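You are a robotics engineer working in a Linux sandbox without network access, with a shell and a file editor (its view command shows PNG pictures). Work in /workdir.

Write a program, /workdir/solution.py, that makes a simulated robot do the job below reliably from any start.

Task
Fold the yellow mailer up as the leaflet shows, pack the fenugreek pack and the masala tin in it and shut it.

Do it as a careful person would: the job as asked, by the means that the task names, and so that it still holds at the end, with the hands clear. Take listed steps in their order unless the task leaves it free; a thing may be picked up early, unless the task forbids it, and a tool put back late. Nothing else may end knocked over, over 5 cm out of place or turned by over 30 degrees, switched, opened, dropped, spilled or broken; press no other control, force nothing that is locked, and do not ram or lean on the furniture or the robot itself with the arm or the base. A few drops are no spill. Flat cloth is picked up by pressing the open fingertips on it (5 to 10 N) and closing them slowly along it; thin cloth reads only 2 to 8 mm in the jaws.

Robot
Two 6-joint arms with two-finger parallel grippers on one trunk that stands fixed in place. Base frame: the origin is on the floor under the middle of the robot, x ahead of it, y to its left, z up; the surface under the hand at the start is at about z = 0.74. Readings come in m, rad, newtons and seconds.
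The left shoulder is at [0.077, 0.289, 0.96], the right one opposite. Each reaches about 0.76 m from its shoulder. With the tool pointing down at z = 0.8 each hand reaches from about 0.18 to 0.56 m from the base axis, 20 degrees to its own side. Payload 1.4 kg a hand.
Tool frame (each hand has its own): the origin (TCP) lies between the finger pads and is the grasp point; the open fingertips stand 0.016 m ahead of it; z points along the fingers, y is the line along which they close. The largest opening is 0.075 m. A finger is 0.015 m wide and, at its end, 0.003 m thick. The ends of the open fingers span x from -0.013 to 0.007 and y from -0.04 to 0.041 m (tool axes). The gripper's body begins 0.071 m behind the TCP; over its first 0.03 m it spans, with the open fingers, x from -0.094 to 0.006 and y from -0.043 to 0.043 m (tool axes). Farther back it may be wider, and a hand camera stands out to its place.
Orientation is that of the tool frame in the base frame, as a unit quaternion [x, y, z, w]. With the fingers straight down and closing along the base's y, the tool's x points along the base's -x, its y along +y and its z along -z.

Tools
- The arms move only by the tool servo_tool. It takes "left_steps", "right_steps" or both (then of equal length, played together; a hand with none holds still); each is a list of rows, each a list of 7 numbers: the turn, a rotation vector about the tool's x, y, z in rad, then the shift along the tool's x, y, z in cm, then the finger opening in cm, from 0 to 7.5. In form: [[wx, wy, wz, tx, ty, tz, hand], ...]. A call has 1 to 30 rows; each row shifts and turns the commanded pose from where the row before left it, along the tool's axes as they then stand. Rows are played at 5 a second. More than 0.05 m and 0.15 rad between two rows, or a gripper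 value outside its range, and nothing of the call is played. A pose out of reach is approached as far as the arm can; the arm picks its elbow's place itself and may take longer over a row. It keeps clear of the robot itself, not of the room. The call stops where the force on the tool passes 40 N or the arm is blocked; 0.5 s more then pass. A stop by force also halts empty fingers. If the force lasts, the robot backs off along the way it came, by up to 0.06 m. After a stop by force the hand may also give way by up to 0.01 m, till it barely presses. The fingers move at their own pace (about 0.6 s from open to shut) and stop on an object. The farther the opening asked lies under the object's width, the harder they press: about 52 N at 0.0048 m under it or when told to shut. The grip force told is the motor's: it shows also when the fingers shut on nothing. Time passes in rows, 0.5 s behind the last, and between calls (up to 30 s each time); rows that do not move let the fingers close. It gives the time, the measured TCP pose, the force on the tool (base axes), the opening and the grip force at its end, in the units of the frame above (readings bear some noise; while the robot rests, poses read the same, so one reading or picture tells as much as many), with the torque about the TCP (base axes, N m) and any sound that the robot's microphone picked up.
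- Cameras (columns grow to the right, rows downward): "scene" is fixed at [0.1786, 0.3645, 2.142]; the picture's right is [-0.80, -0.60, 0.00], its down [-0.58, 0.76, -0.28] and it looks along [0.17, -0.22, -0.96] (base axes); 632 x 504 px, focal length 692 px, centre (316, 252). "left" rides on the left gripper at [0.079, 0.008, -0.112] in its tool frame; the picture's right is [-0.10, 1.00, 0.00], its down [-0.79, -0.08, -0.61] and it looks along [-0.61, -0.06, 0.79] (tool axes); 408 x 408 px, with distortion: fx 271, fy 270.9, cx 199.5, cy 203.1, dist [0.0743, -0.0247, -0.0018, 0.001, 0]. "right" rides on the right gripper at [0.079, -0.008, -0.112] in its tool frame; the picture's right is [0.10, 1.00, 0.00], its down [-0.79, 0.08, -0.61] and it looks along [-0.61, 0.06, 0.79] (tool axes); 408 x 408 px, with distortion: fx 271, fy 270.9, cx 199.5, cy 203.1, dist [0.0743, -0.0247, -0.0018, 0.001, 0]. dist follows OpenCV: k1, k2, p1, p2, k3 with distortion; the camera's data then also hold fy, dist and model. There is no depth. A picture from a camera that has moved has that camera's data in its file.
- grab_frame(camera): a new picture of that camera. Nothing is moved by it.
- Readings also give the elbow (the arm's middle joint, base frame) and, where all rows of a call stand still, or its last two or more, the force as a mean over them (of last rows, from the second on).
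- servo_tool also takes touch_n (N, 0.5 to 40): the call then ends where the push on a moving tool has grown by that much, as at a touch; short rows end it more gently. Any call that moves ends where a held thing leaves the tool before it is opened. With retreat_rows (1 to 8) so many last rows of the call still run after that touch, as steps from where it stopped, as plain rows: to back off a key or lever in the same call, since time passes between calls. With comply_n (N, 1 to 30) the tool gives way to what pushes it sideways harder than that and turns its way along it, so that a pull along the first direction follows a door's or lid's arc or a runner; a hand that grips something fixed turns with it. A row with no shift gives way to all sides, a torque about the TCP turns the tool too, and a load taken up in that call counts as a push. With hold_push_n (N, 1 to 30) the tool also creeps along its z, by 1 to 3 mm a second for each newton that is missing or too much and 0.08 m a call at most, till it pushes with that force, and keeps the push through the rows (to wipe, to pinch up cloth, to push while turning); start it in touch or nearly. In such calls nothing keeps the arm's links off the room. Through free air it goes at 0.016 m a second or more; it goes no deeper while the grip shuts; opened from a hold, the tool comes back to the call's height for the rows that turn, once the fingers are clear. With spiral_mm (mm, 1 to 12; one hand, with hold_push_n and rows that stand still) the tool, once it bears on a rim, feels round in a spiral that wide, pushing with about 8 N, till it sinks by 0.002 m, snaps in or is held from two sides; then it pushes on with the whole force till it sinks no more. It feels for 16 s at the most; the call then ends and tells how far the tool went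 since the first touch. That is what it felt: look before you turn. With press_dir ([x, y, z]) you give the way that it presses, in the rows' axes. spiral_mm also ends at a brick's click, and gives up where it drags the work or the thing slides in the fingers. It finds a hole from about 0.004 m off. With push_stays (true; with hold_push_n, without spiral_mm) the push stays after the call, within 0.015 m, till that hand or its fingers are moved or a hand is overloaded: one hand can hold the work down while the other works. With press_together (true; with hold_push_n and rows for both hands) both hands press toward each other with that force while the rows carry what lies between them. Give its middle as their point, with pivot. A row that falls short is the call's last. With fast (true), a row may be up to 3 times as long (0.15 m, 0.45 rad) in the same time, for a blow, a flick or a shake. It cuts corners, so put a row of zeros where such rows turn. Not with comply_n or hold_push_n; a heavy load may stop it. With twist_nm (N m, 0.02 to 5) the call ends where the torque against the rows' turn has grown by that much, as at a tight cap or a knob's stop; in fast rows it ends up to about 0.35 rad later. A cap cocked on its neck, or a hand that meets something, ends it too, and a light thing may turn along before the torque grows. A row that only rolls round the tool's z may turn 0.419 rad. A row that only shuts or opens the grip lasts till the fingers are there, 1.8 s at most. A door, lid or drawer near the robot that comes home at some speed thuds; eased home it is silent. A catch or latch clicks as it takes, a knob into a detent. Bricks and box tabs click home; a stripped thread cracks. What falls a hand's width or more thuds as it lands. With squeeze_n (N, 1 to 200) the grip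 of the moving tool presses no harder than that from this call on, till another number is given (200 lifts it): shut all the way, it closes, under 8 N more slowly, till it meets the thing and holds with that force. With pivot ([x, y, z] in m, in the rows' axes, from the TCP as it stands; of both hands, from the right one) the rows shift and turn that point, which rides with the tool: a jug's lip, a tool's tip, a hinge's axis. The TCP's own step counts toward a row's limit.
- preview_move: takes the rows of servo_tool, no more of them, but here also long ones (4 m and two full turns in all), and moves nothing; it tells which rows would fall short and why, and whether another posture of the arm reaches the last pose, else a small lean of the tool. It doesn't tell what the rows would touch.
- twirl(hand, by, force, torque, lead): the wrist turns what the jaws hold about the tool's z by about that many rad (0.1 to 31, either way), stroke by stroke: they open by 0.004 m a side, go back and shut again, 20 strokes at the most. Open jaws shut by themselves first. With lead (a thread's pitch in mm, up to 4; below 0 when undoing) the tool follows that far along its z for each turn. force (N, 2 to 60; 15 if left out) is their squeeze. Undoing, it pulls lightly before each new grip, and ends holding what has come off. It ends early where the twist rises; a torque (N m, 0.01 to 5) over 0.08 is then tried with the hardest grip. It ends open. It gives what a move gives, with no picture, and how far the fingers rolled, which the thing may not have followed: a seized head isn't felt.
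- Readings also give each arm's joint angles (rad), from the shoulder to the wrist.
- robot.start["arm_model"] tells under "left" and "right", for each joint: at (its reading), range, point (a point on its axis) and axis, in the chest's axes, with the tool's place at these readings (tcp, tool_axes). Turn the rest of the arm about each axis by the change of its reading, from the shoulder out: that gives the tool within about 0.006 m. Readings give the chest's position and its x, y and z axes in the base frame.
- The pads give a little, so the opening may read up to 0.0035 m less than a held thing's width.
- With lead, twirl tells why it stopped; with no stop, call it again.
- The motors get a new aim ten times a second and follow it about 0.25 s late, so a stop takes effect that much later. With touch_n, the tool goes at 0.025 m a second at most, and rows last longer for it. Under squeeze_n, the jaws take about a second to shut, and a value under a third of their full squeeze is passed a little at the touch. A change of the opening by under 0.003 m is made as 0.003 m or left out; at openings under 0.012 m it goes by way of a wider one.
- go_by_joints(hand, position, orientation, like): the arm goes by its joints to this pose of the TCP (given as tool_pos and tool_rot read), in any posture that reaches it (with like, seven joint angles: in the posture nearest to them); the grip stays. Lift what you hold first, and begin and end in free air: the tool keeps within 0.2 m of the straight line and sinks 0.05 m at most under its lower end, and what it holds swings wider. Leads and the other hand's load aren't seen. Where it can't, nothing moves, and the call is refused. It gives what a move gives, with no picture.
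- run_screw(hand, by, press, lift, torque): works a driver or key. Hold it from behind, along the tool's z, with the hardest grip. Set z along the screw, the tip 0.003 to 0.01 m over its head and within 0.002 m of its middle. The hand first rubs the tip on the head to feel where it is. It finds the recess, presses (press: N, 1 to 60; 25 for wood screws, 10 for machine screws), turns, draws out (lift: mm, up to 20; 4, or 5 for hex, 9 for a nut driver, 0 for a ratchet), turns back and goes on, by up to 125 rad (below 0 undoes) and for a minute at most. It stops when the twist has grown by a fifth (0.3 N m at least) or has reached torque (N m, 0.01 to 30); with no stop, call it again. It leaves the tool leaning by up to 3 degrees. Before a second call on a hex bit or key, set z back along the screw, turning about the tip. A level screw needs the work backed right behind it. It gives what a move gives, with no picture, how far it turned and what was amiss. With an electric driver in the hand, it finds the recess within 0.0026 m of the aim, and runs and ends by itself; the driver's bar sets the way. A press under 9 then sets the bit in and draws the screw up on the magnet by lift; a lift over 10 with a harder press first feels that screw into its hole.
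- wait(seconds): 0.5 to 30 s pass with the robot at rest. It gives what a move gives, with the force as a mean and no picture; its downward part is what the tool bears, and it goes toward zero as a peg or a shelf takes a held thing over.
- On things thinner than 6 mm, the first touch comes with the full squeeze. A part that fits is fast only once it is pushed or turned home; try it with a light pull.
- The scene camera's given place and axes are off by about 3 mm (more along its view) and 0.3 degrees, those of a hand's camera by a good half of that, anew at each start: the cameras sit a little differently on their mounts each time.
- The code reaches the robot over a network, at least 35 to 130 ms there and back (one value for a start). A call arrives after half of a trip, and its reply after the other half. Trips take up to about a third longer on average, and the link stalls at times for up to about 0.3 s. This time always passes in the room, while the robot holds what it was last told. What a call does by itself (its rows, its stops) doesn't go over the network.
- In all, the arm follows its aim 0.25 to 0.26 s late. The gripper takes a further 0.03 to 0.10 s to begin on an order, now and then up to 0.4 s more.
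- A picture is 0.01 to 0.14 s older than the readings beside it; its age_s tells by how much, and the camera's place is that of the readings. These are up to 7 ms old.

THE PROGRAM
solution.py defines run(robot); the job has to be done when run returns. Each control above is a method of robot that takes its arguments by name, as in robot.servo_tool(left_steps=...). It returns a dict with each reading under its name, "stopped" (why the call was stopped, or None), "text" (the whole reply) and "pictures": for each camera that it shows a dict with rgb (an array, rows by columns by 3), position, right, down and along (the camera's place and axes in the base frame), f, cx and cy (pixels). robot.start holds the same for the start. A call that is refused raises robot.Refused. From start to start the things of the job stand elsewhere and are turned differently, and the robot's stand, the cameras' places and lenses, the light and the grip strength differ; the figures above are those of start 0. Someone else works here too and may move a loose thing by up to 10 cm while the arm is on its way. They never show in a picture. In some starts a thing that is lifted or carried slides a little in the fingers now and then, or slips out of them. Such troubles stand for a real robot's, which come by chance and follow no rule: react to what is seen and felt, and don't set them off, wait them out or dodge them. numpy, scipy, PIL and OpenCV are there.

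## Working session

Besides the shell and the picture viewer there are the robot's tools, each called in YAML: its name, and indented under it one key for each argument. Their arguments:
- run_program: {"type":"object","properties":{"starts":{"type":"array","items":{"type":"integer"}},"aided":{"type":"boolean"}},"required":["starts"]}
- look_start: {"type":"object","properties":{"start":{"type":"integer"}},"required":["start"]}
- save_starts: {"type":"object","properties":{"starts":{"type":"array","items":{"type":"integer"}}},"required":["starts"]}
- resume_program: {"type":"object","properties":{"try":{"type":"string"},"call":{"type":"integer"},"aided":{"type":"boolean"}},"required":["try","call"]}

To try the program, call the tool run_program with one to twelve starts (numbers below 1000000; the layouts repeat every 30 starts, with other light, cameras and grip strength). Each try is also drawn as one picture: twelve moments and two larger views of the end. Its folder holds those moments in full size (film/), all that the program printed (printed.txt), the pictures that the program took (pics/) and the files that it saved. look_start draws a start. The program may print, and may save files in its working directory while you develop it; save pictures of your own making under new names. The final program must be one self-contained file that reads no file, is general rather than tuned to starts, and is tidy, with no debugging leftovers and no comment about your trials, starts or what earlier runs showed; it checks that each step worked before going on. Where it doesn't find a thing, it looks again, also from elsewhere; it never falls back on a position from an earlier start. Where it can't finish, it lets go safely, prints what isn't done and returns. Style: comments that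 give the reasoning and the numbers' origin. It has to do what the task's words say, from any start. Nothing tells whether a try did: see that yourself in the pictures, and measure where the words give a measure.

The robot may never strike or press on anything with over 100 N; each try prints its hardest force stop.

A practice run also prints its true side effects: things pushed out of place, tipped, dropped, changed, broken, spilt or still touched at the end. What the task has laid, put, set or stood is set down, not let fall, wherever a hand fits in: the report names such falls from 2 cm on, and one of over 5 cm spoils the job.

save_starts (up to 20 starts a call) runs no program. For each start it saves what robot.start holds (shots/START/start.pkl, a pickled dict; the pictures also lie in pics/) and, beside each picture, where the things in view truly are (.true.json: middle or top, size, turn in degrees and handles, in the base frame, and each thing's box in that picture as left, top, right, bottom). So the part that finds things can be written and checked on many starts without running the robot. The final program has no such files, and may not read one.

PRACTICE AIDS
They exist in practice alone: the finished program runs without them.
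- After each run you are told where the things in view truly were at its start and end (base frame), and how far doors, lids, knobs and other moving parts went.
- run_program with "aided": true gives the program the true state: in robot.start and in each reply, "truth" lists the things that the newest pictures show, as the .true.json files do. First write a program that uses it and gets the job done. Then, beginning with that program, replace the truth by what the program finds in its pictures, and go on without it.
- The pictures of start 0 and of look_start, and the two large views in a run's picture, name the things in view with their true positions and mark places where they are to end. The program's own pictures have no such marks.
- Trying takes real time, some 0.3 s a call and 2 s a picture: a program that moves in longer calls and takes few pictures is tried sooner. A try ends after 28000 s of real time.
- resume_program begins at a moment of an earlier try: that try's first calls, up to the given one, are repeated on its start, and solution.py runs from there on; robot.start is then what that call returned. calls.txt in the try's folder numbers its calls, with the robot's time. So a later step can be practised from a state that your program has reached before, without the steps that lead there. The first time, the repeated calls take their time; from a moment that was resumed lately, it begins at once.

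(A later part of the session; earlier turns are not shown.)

```bash
cd /workdir; cat src/e_job.py
```

```text
# ---------------------------------------------------------------- the job
SIDEWAYS = [(s * a, b) for s in (-1, 1) for a in (35, 45, 55, 65, 75) for b in (-20, -10, 0, 10, 20, 32, 45)]
FLOOR_SPOTS = [(u, v, 0) for u in (-80, -40, 0, 40, 80) for v in (-30, 0, 25)]
WALL_SPOTS = [(s * u, v, (u - 165) / 100) for s in (-1, 1) for u in (165, 177, 190) for v in (-18, -8, 4)]
PLACES = np.array([(x, y, yaw) for x in (*range(270, 320, 10), *range(320, 490, 20)) for y in range(-80, 410, 40) for yaw in range(-135, -50, 10)], float)
WING_SPOTS = [(side + ' wing', (s * u, v), (s * later, v)) for side, s in SIGN.items() for u, later, v in ((122, 106, 200), (112, 100, 216))]
FLAP_SPOTS = [('flap', (u, v)) for u in (-68, 68) for v in (252, 265)]
GENTLE = 9
HOME = np.array([400, 190, -113])


PERCHES = lattice((100, -520, 960), (460, 680, 1140), 60)


def aimed(eyes, target, roll):
    """Tool poses that put the camera at these places and the target into the free upper half of its picture."""
    along = unit(target - eyes)
    level = unit(np.cross(Z, along))
    axes = np.stack([np.cross(level, along), level, along], -1) @ spin(Z, np.radians(roll)) @ spin(Y, np.radians(17))
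    return frame(axes, eyes) @ shift((-79, 0, 112))


def sprung(angle):
    """Where a crease comes to rest that has been held at this angle for a few seconds."""
    return 0.66 * angle - 14


class Job(Sight):
    def __init__(self, robot):
        super().__init__(robot)
        self.used = []

    def perch(self, hand, boxes, far=400, watch=None, shun=None):
        """Send a hand to wait beside the box, with its camera on it, out of the scene camera's way and clear of the
        postures that the other arm is to take."""
        points = np.vstack([moved(box, cloud(self.angles)[::20]) for box in boxes])
        target, watch = moved(boxes[-1], (0, 45, 20)), points if watch is None else watch
        poses = np.vstack([aimed(PERCHES, target, roll) for roll in (-40, 0, 40, 140, 180, 220)])
        q, margin = hand.roughly(poses)
        good = (margin > 0.15) & (trunk_gap(poses) > 25)
        poses, q = poses[good], q[good]
        hull, links = moved(poses, HULL), bones(forward(hand.side, q)[1])
        near = cKDTree(points).query(hull[:, ::3])[0].min(-1)
        arm = np.concatenate([links[:, 3:], moved(poses, BLOCKS.mean(1)), poses[:, None, :3, 3]], 1) - self.eye
        aside = np.sqrt(np.maximum((arm ** 2).sum(-1)[..., None] - (arm @ unit(watch - self.eye).T) ** 2, 0)).min(1)
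        sight = moved(poses, (79, 0, -112)) - target
        cost = 12 * (aside < 65).mean(1) + abs(np.linalg.norm(sight, axis=1) - far) / 80 + abs(unit(sight)[:, 2] - 0.62) * 4 \
            + np.maximum(150 - near, 0) / 25 + joint_distance(q, hand.goal) / 600 \
            + np.maximum((poses[:, 1, 3] - target[1]) * SIGN[hand.side] + 100, 0) / 10 \
            + 99 * ((self.ground.above(hull).min(-1) < 30) | (hull[..., 2].min(-1) < TABLE + 60) | (links[..., 1].min(-1) < -560))
        best = np.argsort(cost)[:300]
        others = [self.hands[other(hand.side)].q, *([] if shun is None else shun)]
        gap = np.min([arms_gap(hand.side, q[best], one) for one in others], 0)
        best = best[(cost[best] + np.maximum(70 - gap, 0) / 5).argmin()]
        if joint_distance(q[best], hand.goal) > 30:
            self.travel(hand, poses[best], 75)

    def review(self):
        """Both hands aside, the one that lies on top first, and a look with all three cameras; from other distances if
        the pictures make no sense."""
        for far, least in ((400, 0.6), (520, 0.5), (330, 0.4), (450, 0.25)):
            for hand in sorted(self.hands.values(), key=lambda hand: -hand.pose()[2, 3]):
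                self.perch(hand, [self.box], far)
            if self.survey(least):
                return
        raise Trouble('the box is not to be made out')

    def stand_clear(self, far, *toward):
        """Both arms out of the scene camera's view of the whole table."""
        for hand in sorted(self.hands.values(), key=lambda hand: -abs(hand.pose()[1, 3])):
            self.perch(hand, [self.box, *toward], far, flat(lattice((230, -420), (700, 520), 60)) + TABLE * Z)

    def get_bearings(self):
        """Find the blank and what stands around it: roughly at first, then with both arms far out of the picture."""
        self.eye = camera_pose(self.robot.start['pictures']['scene'])[:3, 3]
        for far in (None, 560, 440, 660):
            if far:
                self.stand_clear(far)
            view = self.view('scene')
            score, place = find_blank(view)
            items = [spot for match, spot in (find_item(view, name) for name in ITEMS) if match > SURE]
            self.box = lying(*place)
            self.ground = Ground(view, self.box, items)
            if far and score > 0.5 and items:
                break
        if score < 0.3:
            raise Trouble('the mailer is nowhere to be seen')
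        # The leaflet's drawings have the card's colour.
        blank = Fit([view], place, {})
        self.clutter = cv2.dilate(np.uint8(view.card > 0) & (1 - cv2.dilate(blank.silhouette(0, blank.panels()), disc(8))), disc(1))
        self.review()

    def plan(self, work, hold=None, drags=2, enough=9):
        """Choose hand and ways.  Where the box lies badly for all of them, it is first drawn to a better place.
        A step that keeps failing turns more and more to other ways than those that it has used."""
        for pose in self.used[:-1]:
            work.merit -= 0.4 * (np.linalg.norm(moved(work.poses[:, -1], HULL) - moved(pose, HULL), axis=-1).mean(1) < 50)
        for attempt in range(drags + 1):
            best = choose(self.hands, self.box, self.ground, work, hold)
            if attempt == drags or (best and best[0] > min(work.merit.max() + (hold.merit.max() - 1.3 if hold else 0) + 0.5, enough)):
                break
            haul = None
            with suppress(Trouble):
                haul = self.better_place(work, hold, best[0] + 0.45 if best else -9)
            if haul is None:
                break
            self.drag(*haul)
        if best is None:
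            raise Trouble('no way to get at it')
        note('plan %.2f %s room %.0f' % (best[0], best[1], work.room[best[2]]), hold and self.tell(hold.poses[best[3], 0]), self.tell(work.poses[best[2], 1]))
        _, side, i, j = best
        self.used.append(work.poses[i, -1])
        first, poses = (other(side), hold.poses[j]) if hold else (side, work.poses[i])
        idle, q = self.hands[other(first)], self.hands[first].roughly(self.box @ poses)[0]
        if arms_gap(first, q, idle.q).min() < (35 if hold else 50):
            self.perch(idle, [self.box], shun=q)
        return self.hands[side], i, j

    def better_place(self, work, hold, least):
        """(goal, hand, ways, index) of a haul to where the ways score better, or towards there; or None."""
        start, held = place_of(self.box), {**self.angles, FRONT: max(self.angle(FRONT), 80)}
        for gripped in (False,) if self.angle(FRONT) < 36 else (True, False):
            ways = pinch_ways(FRONT, [self.angles, held], held) if gripped else \
                hold_ways([self.angles] * 2, [(u, 95 * (self.angle('floor') > 8), abs(u) / 250) for u in (-50, 0, 50)])
            here = {side: ways.ranked(hand, self.box, self.ground, 0.08, 999) for side, hand in self.hands.items()}
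            if any(here.values()):
                break
        # A fingertip pressed on the floor cannot turn the blank.
        places = PLACES if gripped else np.unique(PLACES * (1, 1, 0) + start * Z, axis=0)
        places = places[self.ground.bears(lying(*places.T), self.angles)]
        toll = sum(np.linalg.norm((places - to) * (1, 1, 3), axis=1) for to in (start, HOME)) / 500
        hopes = np.array([[work.hope(hand, lying(*place), self.ground) for place in places] for hand in self.hands.values()]) - toll
        likely = [i for i in dict.fromkeys(np.argsort(-hopes).T.ravel()) if hopes[:, i].max() > -9]
        best, worth = None, -9
        for count, i in enumerate(likely[:30 if least > -9 else 150]):
            if best and count >= 30:
                break
            found = choose(self.hands, lying(*places[i]), self.ground, work, hold, 0.13)
            for share in (1, 0.7, 0.4) if found and found[0] > least else ():
                goal, value = start + (places[i] - start) * share, found[0] - toll[i] - 3 * (1 - share)
                if value > worth and abs(goal - start).max() > 8 and (carrier := self.carrier(ways, here, goal)):
                    best, worth = (goal, *carrier), value
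        return best

    def carrier(self, ways, here, goal):
        """The best (hand, ways, index) that can draw the box from where it lies to a goal, or None."""
        found, heading = [], unit(moved(inverse(self.box), lying(*goal)[:3, 3]))
        for side, hand in self.hands.items() if self.ground.bears(lying(*goal), self.angles) else ():
            there = {i: (score, q) for score, i, q in ways.ranked(hand, lying(*goal), self.ground, 0.08, 999)}
            # A pressed finger that points the way it goes digs in.
            found += [(score + there[i][0] - ways.press / 4 * max(ways.poses[i, 0, :3, 2] @ heading, 0), side, i)
                      for score, i, q in here[side] if i in there and abs(q - there[i][1]).max() < 2]
        return found and (self.hands[max(found)[1]], ways, max(found)[2])

    def drag(self, goal, hand, ways, i):
        """Draw the box over the table: by a wall that stands up, else by a fingertip pressed on its floor."""
        note('drag', place_of(self.box), goal)
        ends, poses = np.array([self.box, lying(*goal)]), ways.poses[i]
        pinned = len(poses) == 1
        self.perch(self.hands[other(hand.side)], ends, shun=hand.roughly(ends @ poses[-1])[0])
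        self.brace(hand, ways, i, 12 if pinned else 0)
        steps = [inverse(self.box) @ lying(*p) for p in np.linspace(place_of(self.box), goal, 4)]
        force = 7 * unit(steps[-1][:3, 3]) - 12 * Z if pinned else NO_FORCE
        self.move(hand, [(step @ poses[-1], 0, force) for step in steps], step=16, swing=0.06)
        self.box = lying(*goal)
        self.unbrace(hand)
        self.review()

    def pinch(self, hand, near, held, force=NO_FORCE):
        self.move(hand, [near], step=15, hold=1)
        self.move(hand, [(near, 16), (held, 0, force)], step=5, hold=4, squeeze_n=40)
        if hand.width < 1:
            raise Trouble('the jaws shut on nothing')

    def let_go(self, hand, pose, aside=0):
        """A wall that springs back against a finger would ride up with it, so the jaws can open more to the front."""
        pose = shift(-aside * Y) @ pose
        self.move(hand, [(pose, 26 + 1.8 * aside)] * 4 + [pose @ shift(-45 * Z)], hold=0)
        if self.rocks():
            self.withdraw(hand, pose @ shift(-45 * Z), 70 * Z)

    def brace(self, hand, ways, i, press=None):
        """Take hold of the box: one pose pins it to the table, several grip its front wall."""
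        poses = self.holds[hand.side] = ways.poses[i]
        if len(poses) == 1:
            rise = max(61.5 - moved(poses[0], TIP)[1], 0) * np.tan(np.radians(min(self.angle('floor'), 50)))
            self.travel(hand, self.box @ shift((25 + rise) * Z) @ poses[0], ways.stages[0][1])
            self.loose.add('floor')
            self.move(hand, [shift(8 * Z) @ poses[0], poses[0]], step=12, hold=1)
            self.angles['floor'] *= rise == 0
            self.move(hand, [(poses[0], None, -part * (press or 16) * Z) for part in (0.3, 0.6, 1)])
        else:
            self.travel(hand, self.box @ poses[0], 44)
            self.look(hand)
            self.loose.add(FRONT)
            self.pinch(hand, poses[1], poses[2], -(10 if press is None else press) * Z)

    def unbrace(self, hand):
        poses, pose = self.holds.pop(hand.side), self.at(hand)
        if len(poses) == 1:
            self.move(hand, [(pose, None, -8 * Z), pose, shift(20 * Z) @ pose], hold=0)
            if self.rocks():
                self.withdraw(hand, shift(20 * Z) @ pose, 60 * Z)
        else:
            self.let_go(hand, poses[2], 10)

    def engage(self, hand, down, press):
        """Press the open fingertips down and shut the jaws slowly.  Tells whether they hold the ear by two edges."""
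        self.move(hand, [down, (down, None, -3 * Z)], hold=1)
        self.move(hand, [(down, None, -press * part * Z) for part in (0.5, 1)], hold=1)
        widths = np.arange(Bite.SPAN - 8, max(hand.width - 2, Bite.SPAN), 3)[::-1]
        self.move(hand, [(down, width, -press * Z) for width in widths], hold=2, squeeze_n=28)
        return hand.width > Bite.SPAN - 3.5

    def bite(self):
        tilts = {tilt: bite_ways(self.angles, tilt) for tilt in (62, 52, 42)}
        again = self.angle(BACK) > 5
        with suppress(Trouble):
            self.plan(tilts[52 if again else 42])
        scores = {tilt: (choose(self.hands, self.box, self.ground, tilts[tilt]) or [-9])[0] for tilt in (62, 52)}
        most = next((tilt for tilt in scores if scores[tilt] > (0.2 if again else 0.9)), 42)
        hand, i, _ = self.plan(tilts[most], drags=0)
        bite = tilts[most].details[i]
        self.travel(hand, self.box @ bite.pose(0, 28), 75)
        self.loose.add(BACK)
        for tilt, press in ((-0.5, 18), (1.5, 22), (-2, 18), (0.5, 24)):
            self.look(hand)
            self.move(hand, [(bite.pose(tilt, 9), 75)], step=20)
            self.settle(hand)
            try:
                held = self.engage(hand, bite.pose(tilt), press)
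            except Trouble as trouble:
                note(trouble)
                held = self.engage(hand, bite.pose(tilt), 13)
            note(' engaged', tilt, '%.1f' % hand.width)
            if held:
                with suppress(Slip):
                    self.move(hand, [(bite.pose(tilt), None, -15 * Z) for tilt in np.linspace(0, most, 7)[1:]], swing=0.045, hold=0, squeeze_n=28)
                note(' levered', most, '%.1f' % hand.width)
                if hand.width > Bite.SPAN - 5:
                    break
            # The inner finger may stick in the cut: the outer one, now on top of the card, levers it out.
            self.move(hand, [(bite.pose(0), Bite.SPAN - 10, -6 * Z), (bite.pose(-9, 4), None, -10 * Z), bite.pose(-9, 8), (bite.pose(0, 28), 75)], hold=0)
        else:
            raise Trouble('the jaws got no hold')
        self.wait(6)
        back = bite.pose(most - 24)
        self.move(hand, [(back, None, -6 * Z)], swing=0.07, hold=0, squeeze_n=28)
        self.move(hand, [back, (back, hand.width + 4)], hold=2)
        self.move(hand, [back @ shift(-14 * Z), (bite.pose(most - 30, 45), 75)], hold=0)
        self.expect({BACK: sprung(most)})
        self.review()

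    def fold(self, name, path, entry, holds, back, press=0):
        """Pinch a panel and carry it through these states, then part of the way back."""
        work = pinch_ways(name, path, entry)
        hold = holds and holds(path)
< truncated lines 258-401 >
...4 + [end @ shift(-75 * Z)], hold=0, squeeze_n=200)
        self.expect(dict.fromkeys(roll.names, 90))
        top = upright(roll.heading, 0, roll.ahead, (SIGN[side] * 97.5, -10, 66))
        self.move(hand, [(shift(25 * Z) @ top, 0)] * 3 + [shift(15 * Z) @ top])
        self.settle(hand)
        for press in (0, 8, 14, 20, 26):
            self.move(hand, [(top, 0, -press * Z)], step=8)
        self.move(hand, [top, shift(25 * Z) @ top], hold=0)
        self.unbrace(holder)
        self.review()

    def picks(self, hand, item, size):
        """Tool poses that take an item where it lies, for each grip with five rolls, the least first; and a function
        that tells which of them the hand can get to with the box at some place."""
        poses = item @ np.array([[side_grip(size, lean, roll, flip) for roll in (0, 5, -5, 10, -10)] for lean, flip in GRIPS])
        stops, card = np.stack([poses, shift(60 * Z) @ poses], 2), cloud(self.angles)[::2]
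        good = (hand.roughly(stops)[1].min(2) > 0.12) & (trunk_gap(stops).min(2) > 15) & (self.ground.above(moved(poses, CORNERS)).min(2) > 0)

        def free(box):
            points, clear = moved(box, card), good.copy()
            points = points[np.linalg.norm((points - item[:3, 3])[:, :2], axis=1) < 220]
            clear[good] = body_gap(moved(inverse(poses[good]), points)).min(1, initial=99) > 12
            return clear

        return poses, free

    def find(self, name, foot):
        """Look for an item with every camera, and again with the arms elsewhere."""
        for far, y in ((None, 0), (440, -200), (560, 0), (400, -350), (660, 200)):
            if far:
                self.stand_clear(far, lying(360, y, -90))
            for camera in ('scene', RIGHT, LEFT):
                if (item := self.spot(name, camera, foot)) is not None:
                    return item
        raise Trouble(f'the {name} is nowhere to be seen')

    def close_in(self, hand, name, item, foot, grip):
        """Bring the open hand over an item till its own camera shows it there.  Gives the pose to take it in."""
        for _ in range(4):
            poses, free = self.picks(hand, item, ITEMS[name][0])
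            if not (rolls := free(self.box)[grip]).any():
                raise Trouble(f'the {name} is out of reach')
            pose = poses[grip, rolls.argmax()]
            self.travel(hand, shift(60 * Z) @ pose, 75)
            item, before = self.spot(name, hand.side, foot), item
            if item is None:
                break
            item = item @ turn(Z, 180 * (item[:3, 0] @ before[:3, 0] < 0))
            if np.linalg.norm(item[:3, 3] - before[:3, 3]) < 25 and item[:3, 0] @ before[:3, 0] > cos(20):
                return item @ inverse(before) @ pose
        raise Trouble(f'the {name} is not where it was')

    def set_down(self, hand, pose, width):
        """Lower what the jaws hold till it rests (pose in the floor's frame), and let go."""
        self.settle(hand)
        self.move(hand, [shift(8 * Z) @ pose], step=12, hold=1, squeeze_n=GENTLE)
        self.move(hand, [pose, (pose, None, -3 * Z)], step=4, squeeze_n=GENTLE)
        hand.load = hand.load[:0]
        self.move(hand, [(pose, width + 8)] * 3 + [shift(60 * Z) @ pose], hold=0, squeeze_n=200)

    def pack(self, name, rest, attempt):
        """An item lies on the board, unless it has been dropped or pushed off it."""
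        size, foot = ITEMS[name][0], (BOARD, BOARD, 0)[attempt % 3]
        work, item = place_ways(self.angles, size, rest), self.find(name, foot)
        free = {side: self.picks(hand, item, size)[1] for side, hand in self.hands.items()}
        work.barred = lambda side, box: ~free[side](box).any(1)[work.details]
        hand, i, _ = self.plan(work, enough=0.9)
        lean, flip = GRIPS[work.details[i]]
        pick = self.close_in(hand, name, item, foot, work.details[i])
        pose = inverse(self.box) @ pick
        self.move(hand, [shift(25 * Z) @ pose], step=20)
        self.settle(hand)
        self.move(hand, [pose], step=10)
        self.move(hand, [(pose, size[1] - 10)], hold=6, squeeze_n=GENTLE)
        note(' holds %.1f' % hand.width)
        if abs(hand.width - size[1]) > 6:
            self.move(hand, [(pose, 75)] * 3 + [shift(60 * Z) @ pose], hold=0, squeeze_n=200)
            raise Trouble(f'the {name} is not in the jaws')
        hand.load = moved(inverse(side_grip(size, lean, 0, flip)), lattice((-size[0] / 2, -size[1] / 2, 0), (size[0] / 2, size[1] / 2, size[2]), 20))
        try:
            self.move(hand, [shift(60 * Z) @ pose], step=15, squeeze_n=GENTLE)
            self.travel(hand, self.box @ work.poses[i, 0], size[1] - 10, 0.6, GENTLE)
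            self.look(hand)
            self.move(hand, [work.poses[i, 0]], squeeze_n=GENTLE)
            self.set_down(hand, work.poses[i, 2], size[1])
        except Trouble:
            if len(hand.load) and abs(hand.width - size[1]) < 6:
                self.travel(hand, shift(60 * Z) @ pick, size[1] - 10, 0.6, GENTLE)
                self.set_down(hand, inverse(self.box) @ pick, size[1])
            raise
        finally:
            hand.load = hand.load[:0]
        self.move(hand, [shift(15 * Z) @ work.poses[i, 0]])
        self.take_stock(self.view(hand.side))
        self.review()

    def work_off(self, *steps):
        """Steps are (what, due, act, tries).  The first that is due is done, till the pictures show none due.  One that
        has just failed waits for the others, which may get the box into a better place."""
        tried, used, failed = {step[0]: 0 for step in steps}, {step[0]: [] for step in steps}, set()
        while due := [step for step in steps if step[1]()]:
            left = [step for step in due if tried[step[0]] < step[3]]
            if not left:
                raise Trouble(due[0][0])
            what, _, act, _ = min(left, key=lambda step: step[0] in failed)
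            note('--', what, tried[what])
            tried[what], self.used = tried[what] + 1, used[what]
            try:
                self.attempt(what, act, tried[what] - 1)
                failed.clear()
            except Trouble as trouble:
                note('TROUBLE', trouble)
                failed.add(what)
                self.back_off()

    def attempt(self, what, act, count):
        act(count)

    def back_off(self):
        """Both hands let go and draw back along their fingers."""
        for hand in sorted(self.hands.values(), key=lambda hand: hand.side in self.holds):
            if np.linalg.norm(self.at(hand)[:2, 3]) < 290:
                pose, opening = self.at(hand), 0 if hand.width < 1 else min(75, hand.width + 20)
                with suppress(Trouble):
                    self.move(hand, [pose] * 2 + [(pose, opening)] * 3 + [pose @ shift(-45 * Z)], hold=0, squeeze_n=200)
        self.holds.clear()
        self.review()

    def tip(self, to):
        """The two halves of the blank balance each other about the back wall's crease, so a light touch lays either
        one down.  With the lid down the front wall is up in the air, where the jaws can get at it."""
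        spots = [(BACK, (u, 108)) for u in (-70, 0, 70)] + [('lid', (u, 160)) for u in (-60, 60)] if to else \
            [('floor', (u, -20)) for u in (-70, 0, 70)]
        self.push([{'floor': to}], spots, None, (BACK, 'lid', 'floor'), -10)

    def front_fold(self, to, tilt, skew):
        """(path, entry) for the front wall, from the floor tipped so far.  The jaws come in from above, askew to the
        wall, and in shutting turn it about their tips, which presses the floor some of the way down."""
        slope = tilt + self.angle(FRONT)
        steep = max(slope, min(slope + skew, 80))
        floor = np.degrees(np.arcsin(np.clip(sin(tilt) - 51 / 123 * (sin(steep) - sin(slope)), 0, 1)))
        states = [{'floor': tilt}, {'floor': 0, FRONT: 88}, {'floor': 0, FRONT: to}, {'floor': floor, FRONT: steep - floor}]
        *path, entry = [{**self.angles, **state} for state in states]
        return path, entry

    def best_fold(self):
        """(angle, skew) for folding the front wall of the tipped blank where it lies now, or None.  The card slips out of
        jaws that are more askew than its angle of friction, some 35 degrees; but steep jaws need the least room."""
        for skew in (24, 32, 40):
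            for to, least in ((140, 1.2), (120, 1.2), (100, 0.9)):
                with suppress(Trouble):
                    best = choose(self.hands, self.box, self.ground, pinch_ways(FRONT, *self.front_fold(to, self.angle(BACK), skew)))
                    if best and best[0] > least:
                        return to, skew

    def lift_front(self):
        """Close to the robot there is no room for the hand, unless the lid is raised so that the blank tips farther."""
        fold, tipped = self.best_fold(), self.angle('floor') > 8
        if not fold and self.angle(BACK) < 38:
            return self.tip(0) if tipped else self.lift_lid(85, FLOOR_SPOTS + WALL_SPOTS)
        if not tipped:
            return self.tip(self.angle(BACK))
        self.raise_front(*fold or (100, 36))

    def raise_front(self, to, skew=36):
        self.fold(FRONT, *self.front_fold(to, self.angle('floor'), skew), None, 0.5, 8)

    def lift_lid(self, to, holds):
        """The lid's own crease gives elastically under the push, by 16 degrees in the end."""
        self.push([{BACK: (self.angle(BACK) + to) / 2, 'lid': 8}, {BACK: to, 'lid': 16}], WING_SPOTS + FLAP_SPOTS, pins(holds, 64),
                  (BACK, 'lid'), 0.45 * to, [(0, 0), (0, -20), (0, -40)], SIDEWAYS)

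    def crease_back(self):
        self.push([{BACK: 150}], [(BACK, (u, 112)) for u in (-82, 82)], pins(WALL_SPOTS, 64), (BACK, 'lid', 'left back ear', 'right back ear'),
                  60, [(0, 0), (0, -20), (0, -40)], SIDEWAYS, 22)

    def raise_walls(self):
        angle = self.angle
        self.work_off(('back wall not lifted', lambda: angle(BACK) < 15 and angle(FRONT) < 36, lambda _: self.bite(), 8),
                      ('front wall not lifted', lambda: angle(BACK) >= 15 and angle(FRONT) < 36, lambda _: self.lift_front(), 10))
        self.work_off(('front wall not up', lambda: angle(FRONT) < 74, lambda attempt: self.raise_front(140 - attempt % 3 * 5), 6),
                      ('lid in the way', lambda: angle(FRONT) < 74 and angle(BACK) < 38, lambda _: self.lift_lid(85, WALL_SPOTS), 2))
        self.work_off(('lid not lifted', lambda: angle(BACK) < 64, lambda _: self.lift_lid(136, WALL_SPOTS), 7))
        with suppress(Trouble):
            self.work_off(('back wall not up', lambda: angle(BACK) < 83, lambda _: self.crease_back(), 2))

    def fold_ears(self):
        def fold_in(side, wall, least):
            name = f'{side} {wall.split()[0]} ear'
            return f'{name} not in', lambda: self.angle(name) < least, lambda attempt: self.ear(side, wall, 142 + attempt % 3 * 5), 3

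        # The side wall can push an ear the rest of the way, but less surely the more of it is left.
        with suppress(Trouble):
            self.work_off(*(fold_in(side, wall, 74) for side in SIDES for wall in (FRONT, BACK)))
        self.work_off(*(fold_in(side, wall, 58) for side in SIDES for wall in (FRONT, BACK)))

    def lock_sides(self):
        def lift(side):
            return f'{side} wall not lifted', lambda: self.angle(side + ' outer wall') < 25, lambda _: self.raise_side(side), 4

        def lock(side):
            return f'{side} wall not locked', lambda: not self.locked(side), lambda _: self.roll(side), 6

        self.work_off(lift(RIGHT), lift(LEFT))
        self.work_off(lock(RIGHT), lock(LEFT))

    def fill(self):
        self.work_off((PACK + ' not packed', lambda: PACK not in self.packed, lambda attempt: self.pack(PACK, HALF, attempt), 6))
        self.work_off((TIN + ' not packed', lambda: TIN not in self.packed, lambda attempt: self.pack(TIN, HALF + 18, attempt), 6))

    def wing(self, side, to):
        s, name, lid = SIGN[side], side + ' wing', self.angle('lid')
        start = self.angle(name)
        changes = [{name: start + (to - start) * part, 'lid': lid + give} for part, give in ((.25, 8), (.5, 3), (.75, -4), (1, -9))]
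        self.push(changes, [(name, (s * 136, 188), (s * 134, 186))], grip_ways, (), 60, [(-30 * s, -25), (-50 * s, -20), (-45 * s, -45)], most=6)

    def bend_flap(self):
        path = [{**self.angles, **change} for change in ({}, {'flap': 50, 'lid': -12}, {'flap': 100, 'lid': -10})]
        self.fold('flap', path, path[0], grip_ways, 0.55)

    def close(self):
        angle = self.angle

        def is_open():
            return angle(BACK, 'lid') < 172

        def wing_out(side):
            return is_open() and angle(side + ' wing') < 80

        def flap_out():
            return is_open() and (angle('flap') < 35 or angle('lid') > 9)

        def fold_in(side):
            return f'{side} wing not folded', lambda: wing_out(side), lambda attempt: self.wing(side, min(157 + 3 * attempt, 163)), 5

        for _ in range(4):
            self.work_off(fold_in(RIGHT), fold_in(LEFT))
            with suppress(Trouble):
                self.work_off(('flap not bent', flap_out, lambda _: self.bend_flap(), 2))
            with suppress(Trouble):
                return self.work_off(('lid not shut', is_open, lambda _: self.shut(), 1))
        raise Trouble('lid not shut')

    def shut(self):
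        """Jaws astride the ridge squeeze the flap past the right angle and keep it so, till its end is inside the
        front wall.  Springing back against that wall, it holds the lid shut."""
        lid, flap, level = self.angle('lid'), self.angle('flap'), 180 - self.angle(BACK)
        keys = [(lid, flap, -44 * cos(flap) - 8, 12, 44, 8), (lid, max(flap, 90), 0, 8, 44, 0), (lid, max(flap, 112), 20, 2, 45, 0),
                (lid, 139, 37, 0, 46, 0), (45, 139, 37, 0, 46, 0), (70, 136, 36, 0, 44, 0), (76, 104, 30, 0, 20, 0),
                (83, 95, 26, 0, 6, 12), (level, 90, 24, 0, -3, 18)]
        work = astride_ways(keys, self.angles)
        hand, i, _ = self.plan(work)
        way = work.details[i]
        self.travel(hand, self.box @ work.poses[i, 0], way.at(0)[1])
        self.look(hand)
        self.loose |= {'lid', 'flap', 'left wing', 'right wing'}
        self.move(hand, [way.at(0)[:2]], step=15)
        self.settle(hand)
        self.insist(hand, way, 0, 3, 12, squeeze_n=30)
        for key in np.arange(3, 8, 0.5):
            with suppress(Slip):
                self.move(hand, [(*way.at(key + more)[:2], -min(key + more - 3, 1) * 2 * Z) for more in (0.125, 0.25, 0.375, 0.5)], step=10, hold=0, squeeze_n=30)
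        end = way.at(8)[0]
        for press in (8, 14, 20):
            self.move(hand, [(end, None, -press * Z)], hold=4)
        self.wait(5)
        self.move(hand, [end, shift(15 * Z) @ end], step=4)
        self.move(hand, [shift(110 * Z) @ end], step=15)
        self.expect({'lid': level, 'flap': 89})
        self.review()
```

```bash
cd /workdir; sed -n 254,404p src/e_job.py
```

```text
    def fold(self, name, path, entry, holds, back, press=0):
        """Pinch a panel and carry it through these states, then part of the way back."""
        work = pinch_ways(name, path, entry)
        hold = holds and holds(path)
        hand, i, j = self.plan(work, hold)
        helper = self.hands[other(hand.side)]
        if hold:
            self.brace(helper, hold, j)
        self.travel(hand, self.box @ work.poses[i, 0], 44)
        self.look(hand)
        self.loose.add(name)
        self.pinch(hand, *work.poses[i, 1:3], -press * Z)
        parts = np.linspace(0, 1, 13)
        arc = [folded(between([entry] + path[1:], part))[INDEX[name]] @ work.details[i] for part in parts]
        self.move(hand, [(pose, 0, -press * Z) for pose in arc[1:]], step=14)
        self.wait(4)
        arc = [pose for pose, part in zip(arc, parts) if part >= back][::-1]
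        self.move(hand, [(pose, 0, -press / 2 * Z) for pose in arc])
        self.let_go(hand, arc[-1], 10 * (name == FRONT))
        self.expect({name: sprung(path[-1][name])})
        self.angles['floor'] *= self.angle(BACK) < 28
        if hold:
            self.unbrace(helper)
        self.review()

    def shove(self, hand, work, i, spring, force=0, most=0):
        """Push the card along its path and follow it back as far as it springs.  A force, which the arm would not give
        by itself, grows from a fourth on the way to the whole at the end; or up to the most is added as it is lacking."""
        push = work.details[i]
        self.travel(hand, self.box @ work.poses[i, 0], 0)
        self.look(hand)
        self.move(hand, [work.poses[i, 0]], hold=1)
        self.settle(hand, 2.5)
        self.move(hand, [work.poses[i, 1], work.poses[i, 2]], step=15, hold=0)
        self.loose |= {moving(push.path), push.spot[0]}
        steps = np.linspace(0, push.keys, int(push.keys * 5) + 2)
        arc, _, axes, _ = zip(*map(push.at, steps))
        normals = facing(push.path) * np.array(axes)[..., 2]
        if most:
            self.insist(hand, push, 0, push.keys + 1.5, most)
        else:
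            self.move(hand, [(pose, 0, force * min(step / push.keys, 0.25) * normal) for pose, step, normal in zip(arc, steps, normals)], step=14)
            self.move(hand, [(arc[-1], 0, force * part * unit(normals[-1] - 0.3 * Z)) for part in np.minimum(np.arange(0.25, 2, 0.1), 1)])
        back = [pose for pose, step in zip(arc, steps) if (push.keys - step) * 40 < spring + 15][::-1]
        self.move(hand, back + [back[-1] @ shift(-45 * Z)], hold=0)

    def push(self, changes, spots, holds, touching=(), spring=65, sways=((0, 0),), leans=LEANS, force=0, most=0):
        path = [{**self.angles, **({'floor': 0} if holds else {}), **change} for change in [{}] + changes]
        work, hold = push_ways(path, spots, touching, sways, leans), holds and holds([self.angles] + path if self.angle('floor') else path)
        hand, i, j = self.plan(work, hold)
        holder = self.hands[other(hand.side)]
        if hold:
            self.brace(holder, hold, j)
        self.shove(hand, work, i, spring, force, most)
        name, to = next(iter(changes[-1].items()))
        self.expect({name: to if name == 'floor' else max(sprung(to), self.angles[name])})
        if hold:
            self.unbrace(holder)
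        self.review()

    def ear(self, side, wall, to):
        s, name, up = SIGN[side], f'{side} {wall.split()[0]} ear', self.angles[wall]
        start = self.angles.get(name, 0)
        changes = [{name: start + (to - start) * part, wall: up + give} for part, give in ((.25, 4), (.5, 1), (.75, -4), (1, -8))]
        if wall == FRONT:
            spots, sways = [(name, (s * 143, -84), (s * 138, -84))], [(0, 0), (-25 * s, 0)]
        else:
            spots, sways = [(name, (s * 145, 98), (s * 142, 98))], [(-30 * s, -25), (-50 * s, -20)]
        self.push(changes, spots, pins(FLOOR_SPOTS + [(-s * 125, v, 0.5) for v in (-20, 10)]), (), 60, sways, most=6)

    def beside(self, hand, ways):
        """The best way for a hand while the other one stays where it is."""
        for _, i, q in ways.ranked(hand, self.box, self.ground, 0.08):
            if arms_gap(hand.side, q, self.hands[other(hand.side)].q).min() > 15:
                return i
        raise Trouble('no way past the other arm')

    def raise_side(self, side):
        """The box is lifted by its front wall, so that a fingertip gets under the flat side wall and can push it up."""
        work = roll_ways(Roll.RAISE, side, {**self.angles, FRONT: 81})
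        hold = grip_ways([self.angles] + [stage[0] for stage in work.stages[2:]], 81)
        hand, i, j = self.plan(work, hold)
        holder, roll = self.hands[other(hand.side)], work.details[i]
        self.brace(holder, hold, j)
        self.angles[FRONT] = 81
        self.travel(hand, self.box @ work.poses[i, 0], 0)
        self.look(hand)
        self.loose.update(roll.names[:2])
        grip = inverse(self.box) @ holder.placed(holder.goal)[0]
        if roll.flat:
            self.move(holder, [shift(34 * Z) @ grip], step=8, hold=0)
            self.move(hand, [work.poses[i, 0] @ shift(35 * Z)], step=15, hold=1)
            self.settle(hand)
            self.move(hand, [work.poses[i, 1]], step=10)
            self.move(holder, [grip, (grip, None, -10 * Z)], step=6, hold=0)
        self.move(hand, [roll.at(step)[:2] for step in np.linspace(0, 3, 13)], step=14)
        self.wait(2)
        back = [roll.at(step)[0] for step in np.linspace(3, 1, 5)]
        self.move(hand, back + [back[-1] @ shift(-45 * Z)], hold=0)
        self.expect({roll.names[0]: sprung(92)})
        self.unbrace(holder)
        self.review()

    def nudge(self, hand, change, *choices):
        """A light push on the lid while the other hand holds the box; choices: lists of spots, the better first."""
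        path = [dict(self.angles), {**self.angles, **change}]
        for spots in choices:
            with suppress(Trouble):
                ways = push_ways(path, spots, (BACK, 'lid'), leans=SIDEWAYS + LEANS[::2])
                i = self.beside(hand, ways)
                break
        else:
            raise Trouble('no way to nudge the lid')
        note('nudge', ways.details[i].spot, self.tell(ways.poses[i, 1]))
        self.shove(hand, ways, i, 20, most=3)

    def roll(self, side):
        wing, second = side + ' wing', self.locked(other(side))
        lid = {BACK: 88, 'lid': 4, wing: 2} if second else {BACK: 88, 'lid': max(self.angle('lid'), 9), wing: self.angle(wing) + 4}
        work = roll_ways(Roll.OVER, side, {**self.angles, FRONT: 87, **lid})
        hold = grip_ways([self.angles] + [stage[0] for stage in work.stages[2:]])
        hand, i, j = self.plan(work, hold)
        holder, roll = self.hands[other(hand.side)], work.details[i]
        self.brace(holder, hold, j)
        self.angles[FRONT] = 87
        if second:
            self.nudge(hand, {'lid': -8, wing: -18}, [(wing, (SIGN[side] * 134, v)) for v in (195, 210)])
            self.expect({'lid': 2, wing: 0})
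        elif self.angle(BACK) < 80:
            self.nudge(hand, {BACK: 94}, FLAP_SPOTS, WING_SPOTS)
            self.expect({BACK: 84})
        self.travel(hand, self.box @ work.poses[i, 0], 0)
        self.look(hand)
        self.loose.update(roll.names)
        self.move(hand, [roll.at(step)[:2] for step in np.arange(0, 2.1, 0.2)], step=12, hold=0, squeeze_n=200)
        clicks, end = self.clicks, roll.at(9)[0]
        self.insist(hand, roll, 2, 8, 20, squeeze_n=35)
        with suppress(Slip):
            self.move(hand, [roll.at(step)[:2] for step in (8.25, 8.5, 8.75)] + [(end, 0)], hold=8, squeeze_n=28)
        # Squeezed flat, the wall may stand on its two tabs just beyond their slots.  Leaning inward pries it open again.
        for squeeze, lean in ((28, 0), (28, 6), (28, 12), (28, 17), (45, 0), (45, 8), (45, 16), (45, 21)):
            if self.clicks < clicks + 2:
                leaning = turn(Y, -SIGN[side] * lean, moved(end, TIP) + 15 * Z) @ end
                with suppress(Trouble):
                    self.move(hand, [(leaning, 0, -12 * Z)], swing=0.04, squeeze_n=squeeze)
        with suppress(Slip):
            self.move(hand, [(end, 0)], swing=0.04, squeeze_n=20)
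        self.move(hand, [(end, hand.width + 20)] * 4 + [end @ shift(-75 * Z)], hold=0, squeeze_n=200)
        self.expect(dict.fromkeys(roll.names, 90))
        top = upright(roll.heading, 0, roll.ahead, (SIGN[side] * 97.5, -10, 66))
        self.move(hand, [(shift(25 * Z) @ top, 0)] * 3 + [shift(15 * Z) @ top])
```

```bash
cd /workdir; cat src/d_watch.py src/z_run.py; cat dev/x_main.py dev/z_run.py; cat dev/x.py
```

```text
# ---------------------------------------------------------------- keeping track of the box
FRONT, BACK = 'front wall', 'back wall'
LONG = ('floor', BACK, 'lid')
ROLLED = [(90, 90, 90), (78, 80, 80), (66, 75, 70)] + [(outer, top, inner) for outer in (4, 18, 32, 42, 52, 62) for top, inner in (
    (22, 3), (38, 5), (38, 25), (38, 45), (38, 66), (52, 20), (52, 60))]


class Watch(Rig):
    """Finds the box's place and the angles of its creases.  known: the angles at the last survey; loose: the creases
    that have been worked on since."""

    def __init__(self, robot):
        super().__init__(robot)
        self.known, self.clutter, self.packed = dict(self.angles), 0, set()

    def expect(self, changes):
        self.angles.update(changes)
        self.loose |= set(changes)

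    def angle(self, *names):
        return float(sum(self.angles[name] for name in names))

    def locked(self, side):
        return self.angle(side + ' wall top', side + ' inner wall') > 165 and self.angle(side + ' outer wall') > 84

    def view(self, camera):
        picture, hand = self.robot.grab_frame(camera=camera)['pictures'][camera], self.hands.get(camera)
        view = View(picture, self.hands.values(), hand)
        if not hand:
            view.card *= 1 - self.clutter
        elif hand.width > 60 and (seat := seat_of(view)) is not None:
            hand.seats.append(seat)
            hand.seat = np.median(hand.seats, axis=0)
            view = View(picture, self.hands.values(), hand)
        return view

    def options(self, name, angles, loose):
        """The states to choose from for a crease."""
        now = angles[name]
        if name == 'floor':
            lifted = np.arange(0, 58, 4) if BACK in loose else np.arange(-6, 7, 3) + angles[BACK]
            return [{'floor': tilt, BACK: angle} for angle in lifted for tilt in {0, angle * (8 < angle < 58)}] * bool(min(lifted) < 50)
        if name in LONG:
            wide = np.arange(-10, 101, 4) if name in loose else np.arange(-15, 16, 3) + now
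            return [{name: angle} for angle in wide] * bool(angles['floor'] == 0 and (name in loose or angles[BACK] > 8))
        if name.endswith('outer wall') and (name in loose or 8 < now < 80):
            names = [name.split()[0] + part for part in WALL_PARTS]
            raised = [(angle, *(angles[part] * (part not in loose) for part in names[1:])) for angle in range(0, 80, 7)]
            return [dict(zip(names, state)) for state in raised + ROLLED * (names[1] in loose)]
        if name in loose and not name.endswith(WALL_PARTS):
            return [{name: angle} for angle in range(-7, 106, 7)]
        return [{name: now + by} for by in (-14, -7, 7, 14)] * bool(name == FRONT and now > 15)

    def spreads(self, angles, bent):
        """A crease that has never been bent lies flat to within a degree, and a locked wall holds its ears square."""
        fixed = [side + part for side in SIDES for part in (*WALL_PARTS, ' front ear', ' back ear')
                 if angles[side + ' wall top'] > 84 and angles[side + ' outer wall'] > 84]
        return [0.01 if name in fixed or (name == 'floor' and angles[name] == 0)
                else bent if abs(angles[name]) > 3 or (name == 'lid' and angles[BACK] > 50) else 1 for name in NAMES]

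    def locate(self, views, place, angles, loose, far):
        """Silhouettes give the rough place and state, edges set the hands' cameras right, and then all is done again."""
        fit = Fit(views, place, angles)
        fit.slide(far, range(-far // 16 * 4, far // 4 + 1, 4))
        for closely in (False, True):
            for name in NAMES:
                if options := self.options(name, fit.angles(), loose):
                    fit.scan(options, closely and name not in LONG)
            if not closely:
                fit.slide(25, range(-4, 5, 2))
            reaches = (8, 6, 4, 3, 2, 2) if closely else (40, 30) * (not all(hand.sighted for hand in self.hands.values())) + (20, 14, 10, 6, 4, 3)
            fit.trust([6, 6, 2] + self.spreads(fit.angles(), 5 if closely else 3)).refine(reaches)
        return fit

    def survey(self, least=0.5):
        """Look with all three cameras.  A good fit meets 75 to 95 % of its edge points and a wrong one under 40 %; then
        the search is widened, and carried on from the best so far."""
        views, fits = [self.view(camera) for camera in ('scene', *SIDES)], []
        bent = self.loose | {name for name in NAMES if abs(self.known[name]) > 3} | {FRONT, BACK}
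        for angles, loose, far in ((self.angles, self.loose, 128), (self.known, self.loose, 32), (self.angles, self.loose, 16), (self.known, bent, 128),
                                   (None, bent, 32), (self.angles, bent, 256), (None, NAMES, 32)):
            best = max(fits, key=Fit.quality, default=None)
            if best and best.quality() > 0.68:
                break
            with suppress(Trouble):
                start = (best.x[:3], best.angles()) if best and not angles else (place_of(self.box), angles or self.angles)
                fits.append(self.locate(views, *start, loose, far))
        best = max(fits, key=Fit.quality, default=None)
        if best and best.quality() > least:
            self.adopt(best)
            return best

    def adopt(self, fit):
        self.box, self.angles, self.loose = lying(*fit.x[:3]), fit.angles(), set()
        self.angles['floor'] = self.angles[BACK] * (self.angles['floor'] > 4)
        for side in filter(self.locked, SIDES):
            self.angles.update({side + part: 90 for part in (*WALL_PARTS, ' front ear', ' back ear')})
        self.known = dict(self.angles)
        for k, view in enumerate(fit.views):
            if view.rider and fit.quality(k) > 0.45:
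                view.rider.learn(*fit.found_error(k))
            view.pose = fit.camera(k)
            self.take_stock(view)

    def look(self, hand):
        """A close look from where a hand is about to work.  Holding the box shifts it by some millimetres."""
        view, fits = self.view(hand.side), []
        for reaches in ((24, 16, 10, 6, 4, 3, 2, 2), (60, 45, 30, 20, 14, 10, 6, 4, 3, 2)):
            with suppress(Trouble):
                fit = Fit([view], place_of(self.box), self.angles).trust([3, 3, 1.2] + self.spreads(self.angles, 4)).refine(reaches)
                if fit.quality() > 0.45:
                    self.box = lying(*fit.x[:3])
                    hand.learn(*fit.found_error(0))
                    return fit
        fit = Fit([self.view('scene')], place_of(self.box), self.angles)
        fit.slide(128, range(-32, 33, 4))
        if (abs(fit.x[:3] - place_of(self.box)) > (15, 15, 6)).any():
            raise Trouble('the box has moved')

    def spot(self, name, camera, foot):
        """Pose of an item's underside as a camera shows it, or None."""
        score, place = find_item(self.view(camera), name, foot)
        return lying(*place) @ shift((foot - HALF) * Z) if score > SURE else None

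    def take_stock(self, view):
        """An item is in the box once 4 square centimetres of its colour have shown between the walls."""
        spots = moved(self.box, flat(lattice((-86, -52), (86, 52), 4)) + 25 * Z)
        eye, panels = view.pose[:3, 3], self.box @ folded(self.angles)
        spots = spots[first_hit(panels, eye, unit(spots - eye))[1] > np.linalg.norm(spots - eye, axis=1)]
        for name in ITEMS if len(spots) and all(map(self.locked, SIDES)) else ():
            if (sample(hue(view, name) * view.seen, view.pixels(spots)[None]) > 0.3).sum() * 4 ** 2 > 400:
                self.packed.add(name)


def run(robot):
    job = Job(robot)
    stages = [('finding the mailer', job.get_bearings), ('raising the front and back walls', job.raise_walls),
              ('folding the ears in', job.fold_ears), ('locking the side walls', job.lock_sides),
              ('packing the pack and the tin', job.fill), ('shutting the lid', job.close)]
    # Each stage starts from what the pictures show, so one that has given up can be begun again.
    for _ in range(3):
        try:
            while stages:
                stages[0][1]()
                del stages[0]
            print('The mailer is folded, packed and shut.')
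            return
        except Trouble as trouble:
            print(f'Trouble in {stages[0][0]}: {trouble}')
            with suppress(Trouble):
                job.back_off()
    print('Not done:', '; '.join(what for what, _ in stages))
DRY={'back wall not lifted':{BACK:26},'front wall not lifted':{},'front wall not up':{},'lid not lifted':{},'lid in the way':{},
 'back wall not up':{BACK:88,'lid':2,'left back ear':-13,'right back ear':-13},'left front ear not in':{'left front ear':78,FRONT:70},'right front ear not in':{'right front ear':78},
 'left back ear not in':{'left back ear':82,BACK:76},'right back ear not in':{'right back ear':84,BACK:75},
 'right wall not lifted':{'right outer wall':50,FRONT:83},'left wall not lifted':{'left outer wall':50},
 'right wall not locked':{'right outer wall':90,'right wall top':90,'right inner wall':90,'right front ear':90,'right back ear':90},
 'left wall not locked':{BACK:89,FRONT:89,'left outer wall':90,'left wall top':90,'left inner wall':90,'left front ear':90,'left back ear':90},
 PACK+' not packed':{},TIN+' not packed':{},'lid not shut':{},'flap not bent':{'flap':48,'lid':1},'left wing not folded':{'left wing':88},'right wing not folded':{'right wing':88},'flap not folded':{'flap':104,'lid':27}}
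def attempt(g,what,act,i):
    g.loud=g.verbose or 'locked' in what or 'shut' in what
    act(i)
    if getattr(g,'dry',0): g.packed|={what[:-11]}; g.angles.update(DRY[what]); g.robot.ang.update(g.angles)
def wrap(name,f):
    old=getattr(Job,name)
    def new(g,*a):
        note('--',name,*[round(x) for x in a if not isinstance(x,list)]); old(g,*a)
        if getattr(g,'dry',0): g.angles.update(f(*a)); g.angles['floor']=g.angle(BACK)*(g.angle('floor')>0)*(name=='tip' or g.angle(BACK)<35); g.robot.ang.update(g.angles)
    setattr(Job,name,new)
wrap('tip',lambda to:{'floor':to}); wrap('raise_front',lambda to,k=0:{'floor':26,FRONT:.66*to-11}); wrap('lift_lid',lambda to,h:{'floor':0,BACK:.66*to-14})
Job.attempt=attempt; Job.verbose=False
def main(g):
    g.loud=False
    if g.robot.start['t']>1: return resumed(g)
    g.get_bearings()
    if getattr(g,'dry',0): g.box=lying(*find_blank(View(g.robot.start['pictures']['scene'],[Hand(h,g.robot.start) for h in SIDES]))[1])
    stages=[g.raise_walls,g.fold_ears,g.lock_sides,g.fill,g.close][:1 if os.environ.get('W') else 9]
    for _ in range(2):
        try:
            while stages: stages[0](); del stages[0]
            return note('DONE')
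        except Trouble as e:
            note('STAGE TROUBLE',e)
            with suppress(Trouble): g.back_off()
def run(robot):
    g=Job(Spy(robot))
    try: main(g)
    except Trouble as e: note('TROUBLE',e); g.keep()
    except Exception: note('CRASH',__import__('traceback').format_exc())
    finally: pickle.dump((robot.start,LOG),open('log.pkl','wb'))
exec(open('/workdir/dev/x_main.py').read())
def back(g,run):
    for d in glob.glob('/workdir/runs/%03d_start*'%run):
        for c,l in enumerate(open(d+'/calls.txt').read().split('\n'),1):
            if len(l.split())>1 and abs(float(l.split()[1])-g.robot.start['t'])<.12 and os.path.exists(d+'/st/%d.pkl'%c):
                hs=pickle.load(open(d+'/st/%d.pkl'%c,'rb'))[1]
                if all(abs(hs[h]['q']-g.hands[h].q).max()<.01 for h in SIDES): g.load(run,c,d.split('start')[1]); return int(d.split('start')[1]),c
def resumed(g):
    note(back(g,103)); h=g.hands[RIGHT]; P0=h.placed(h.goal)[0]
    def say(w): note(w,'%.0f'%joint_distance(h.q,h.goal),np.degrees(h.q-h.goal),np.degrees(h.q-h.aim),(h.read_pose-forward(RIGHT,h.q)[0])[:3,3])
    def tour():
        for p in ((330,-300,950),(450,-100,900),(300,-450,1000),(420,-250,1050)):
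            g.travel(h,upright(0,0,0,p),75,tries=0); say(' tour')
        g.travel(h,P0,75,tries=0); say(' home')
    say('start')
    for k in range(2):
        P=forward(RIGHT,h.aim)[0]
        r=g.robot.go_by_joints(hand=RIGHT,position=list(P[:3,3]/1000),orientation=list(Rotation.from_matrix(P[:3,:3]).as_quat())); g.heard(r); note(r['text'][:100].replace('\n',' '),r['t']); say('gone')
        g.play(h,[],3); say('still')
        tour()
```

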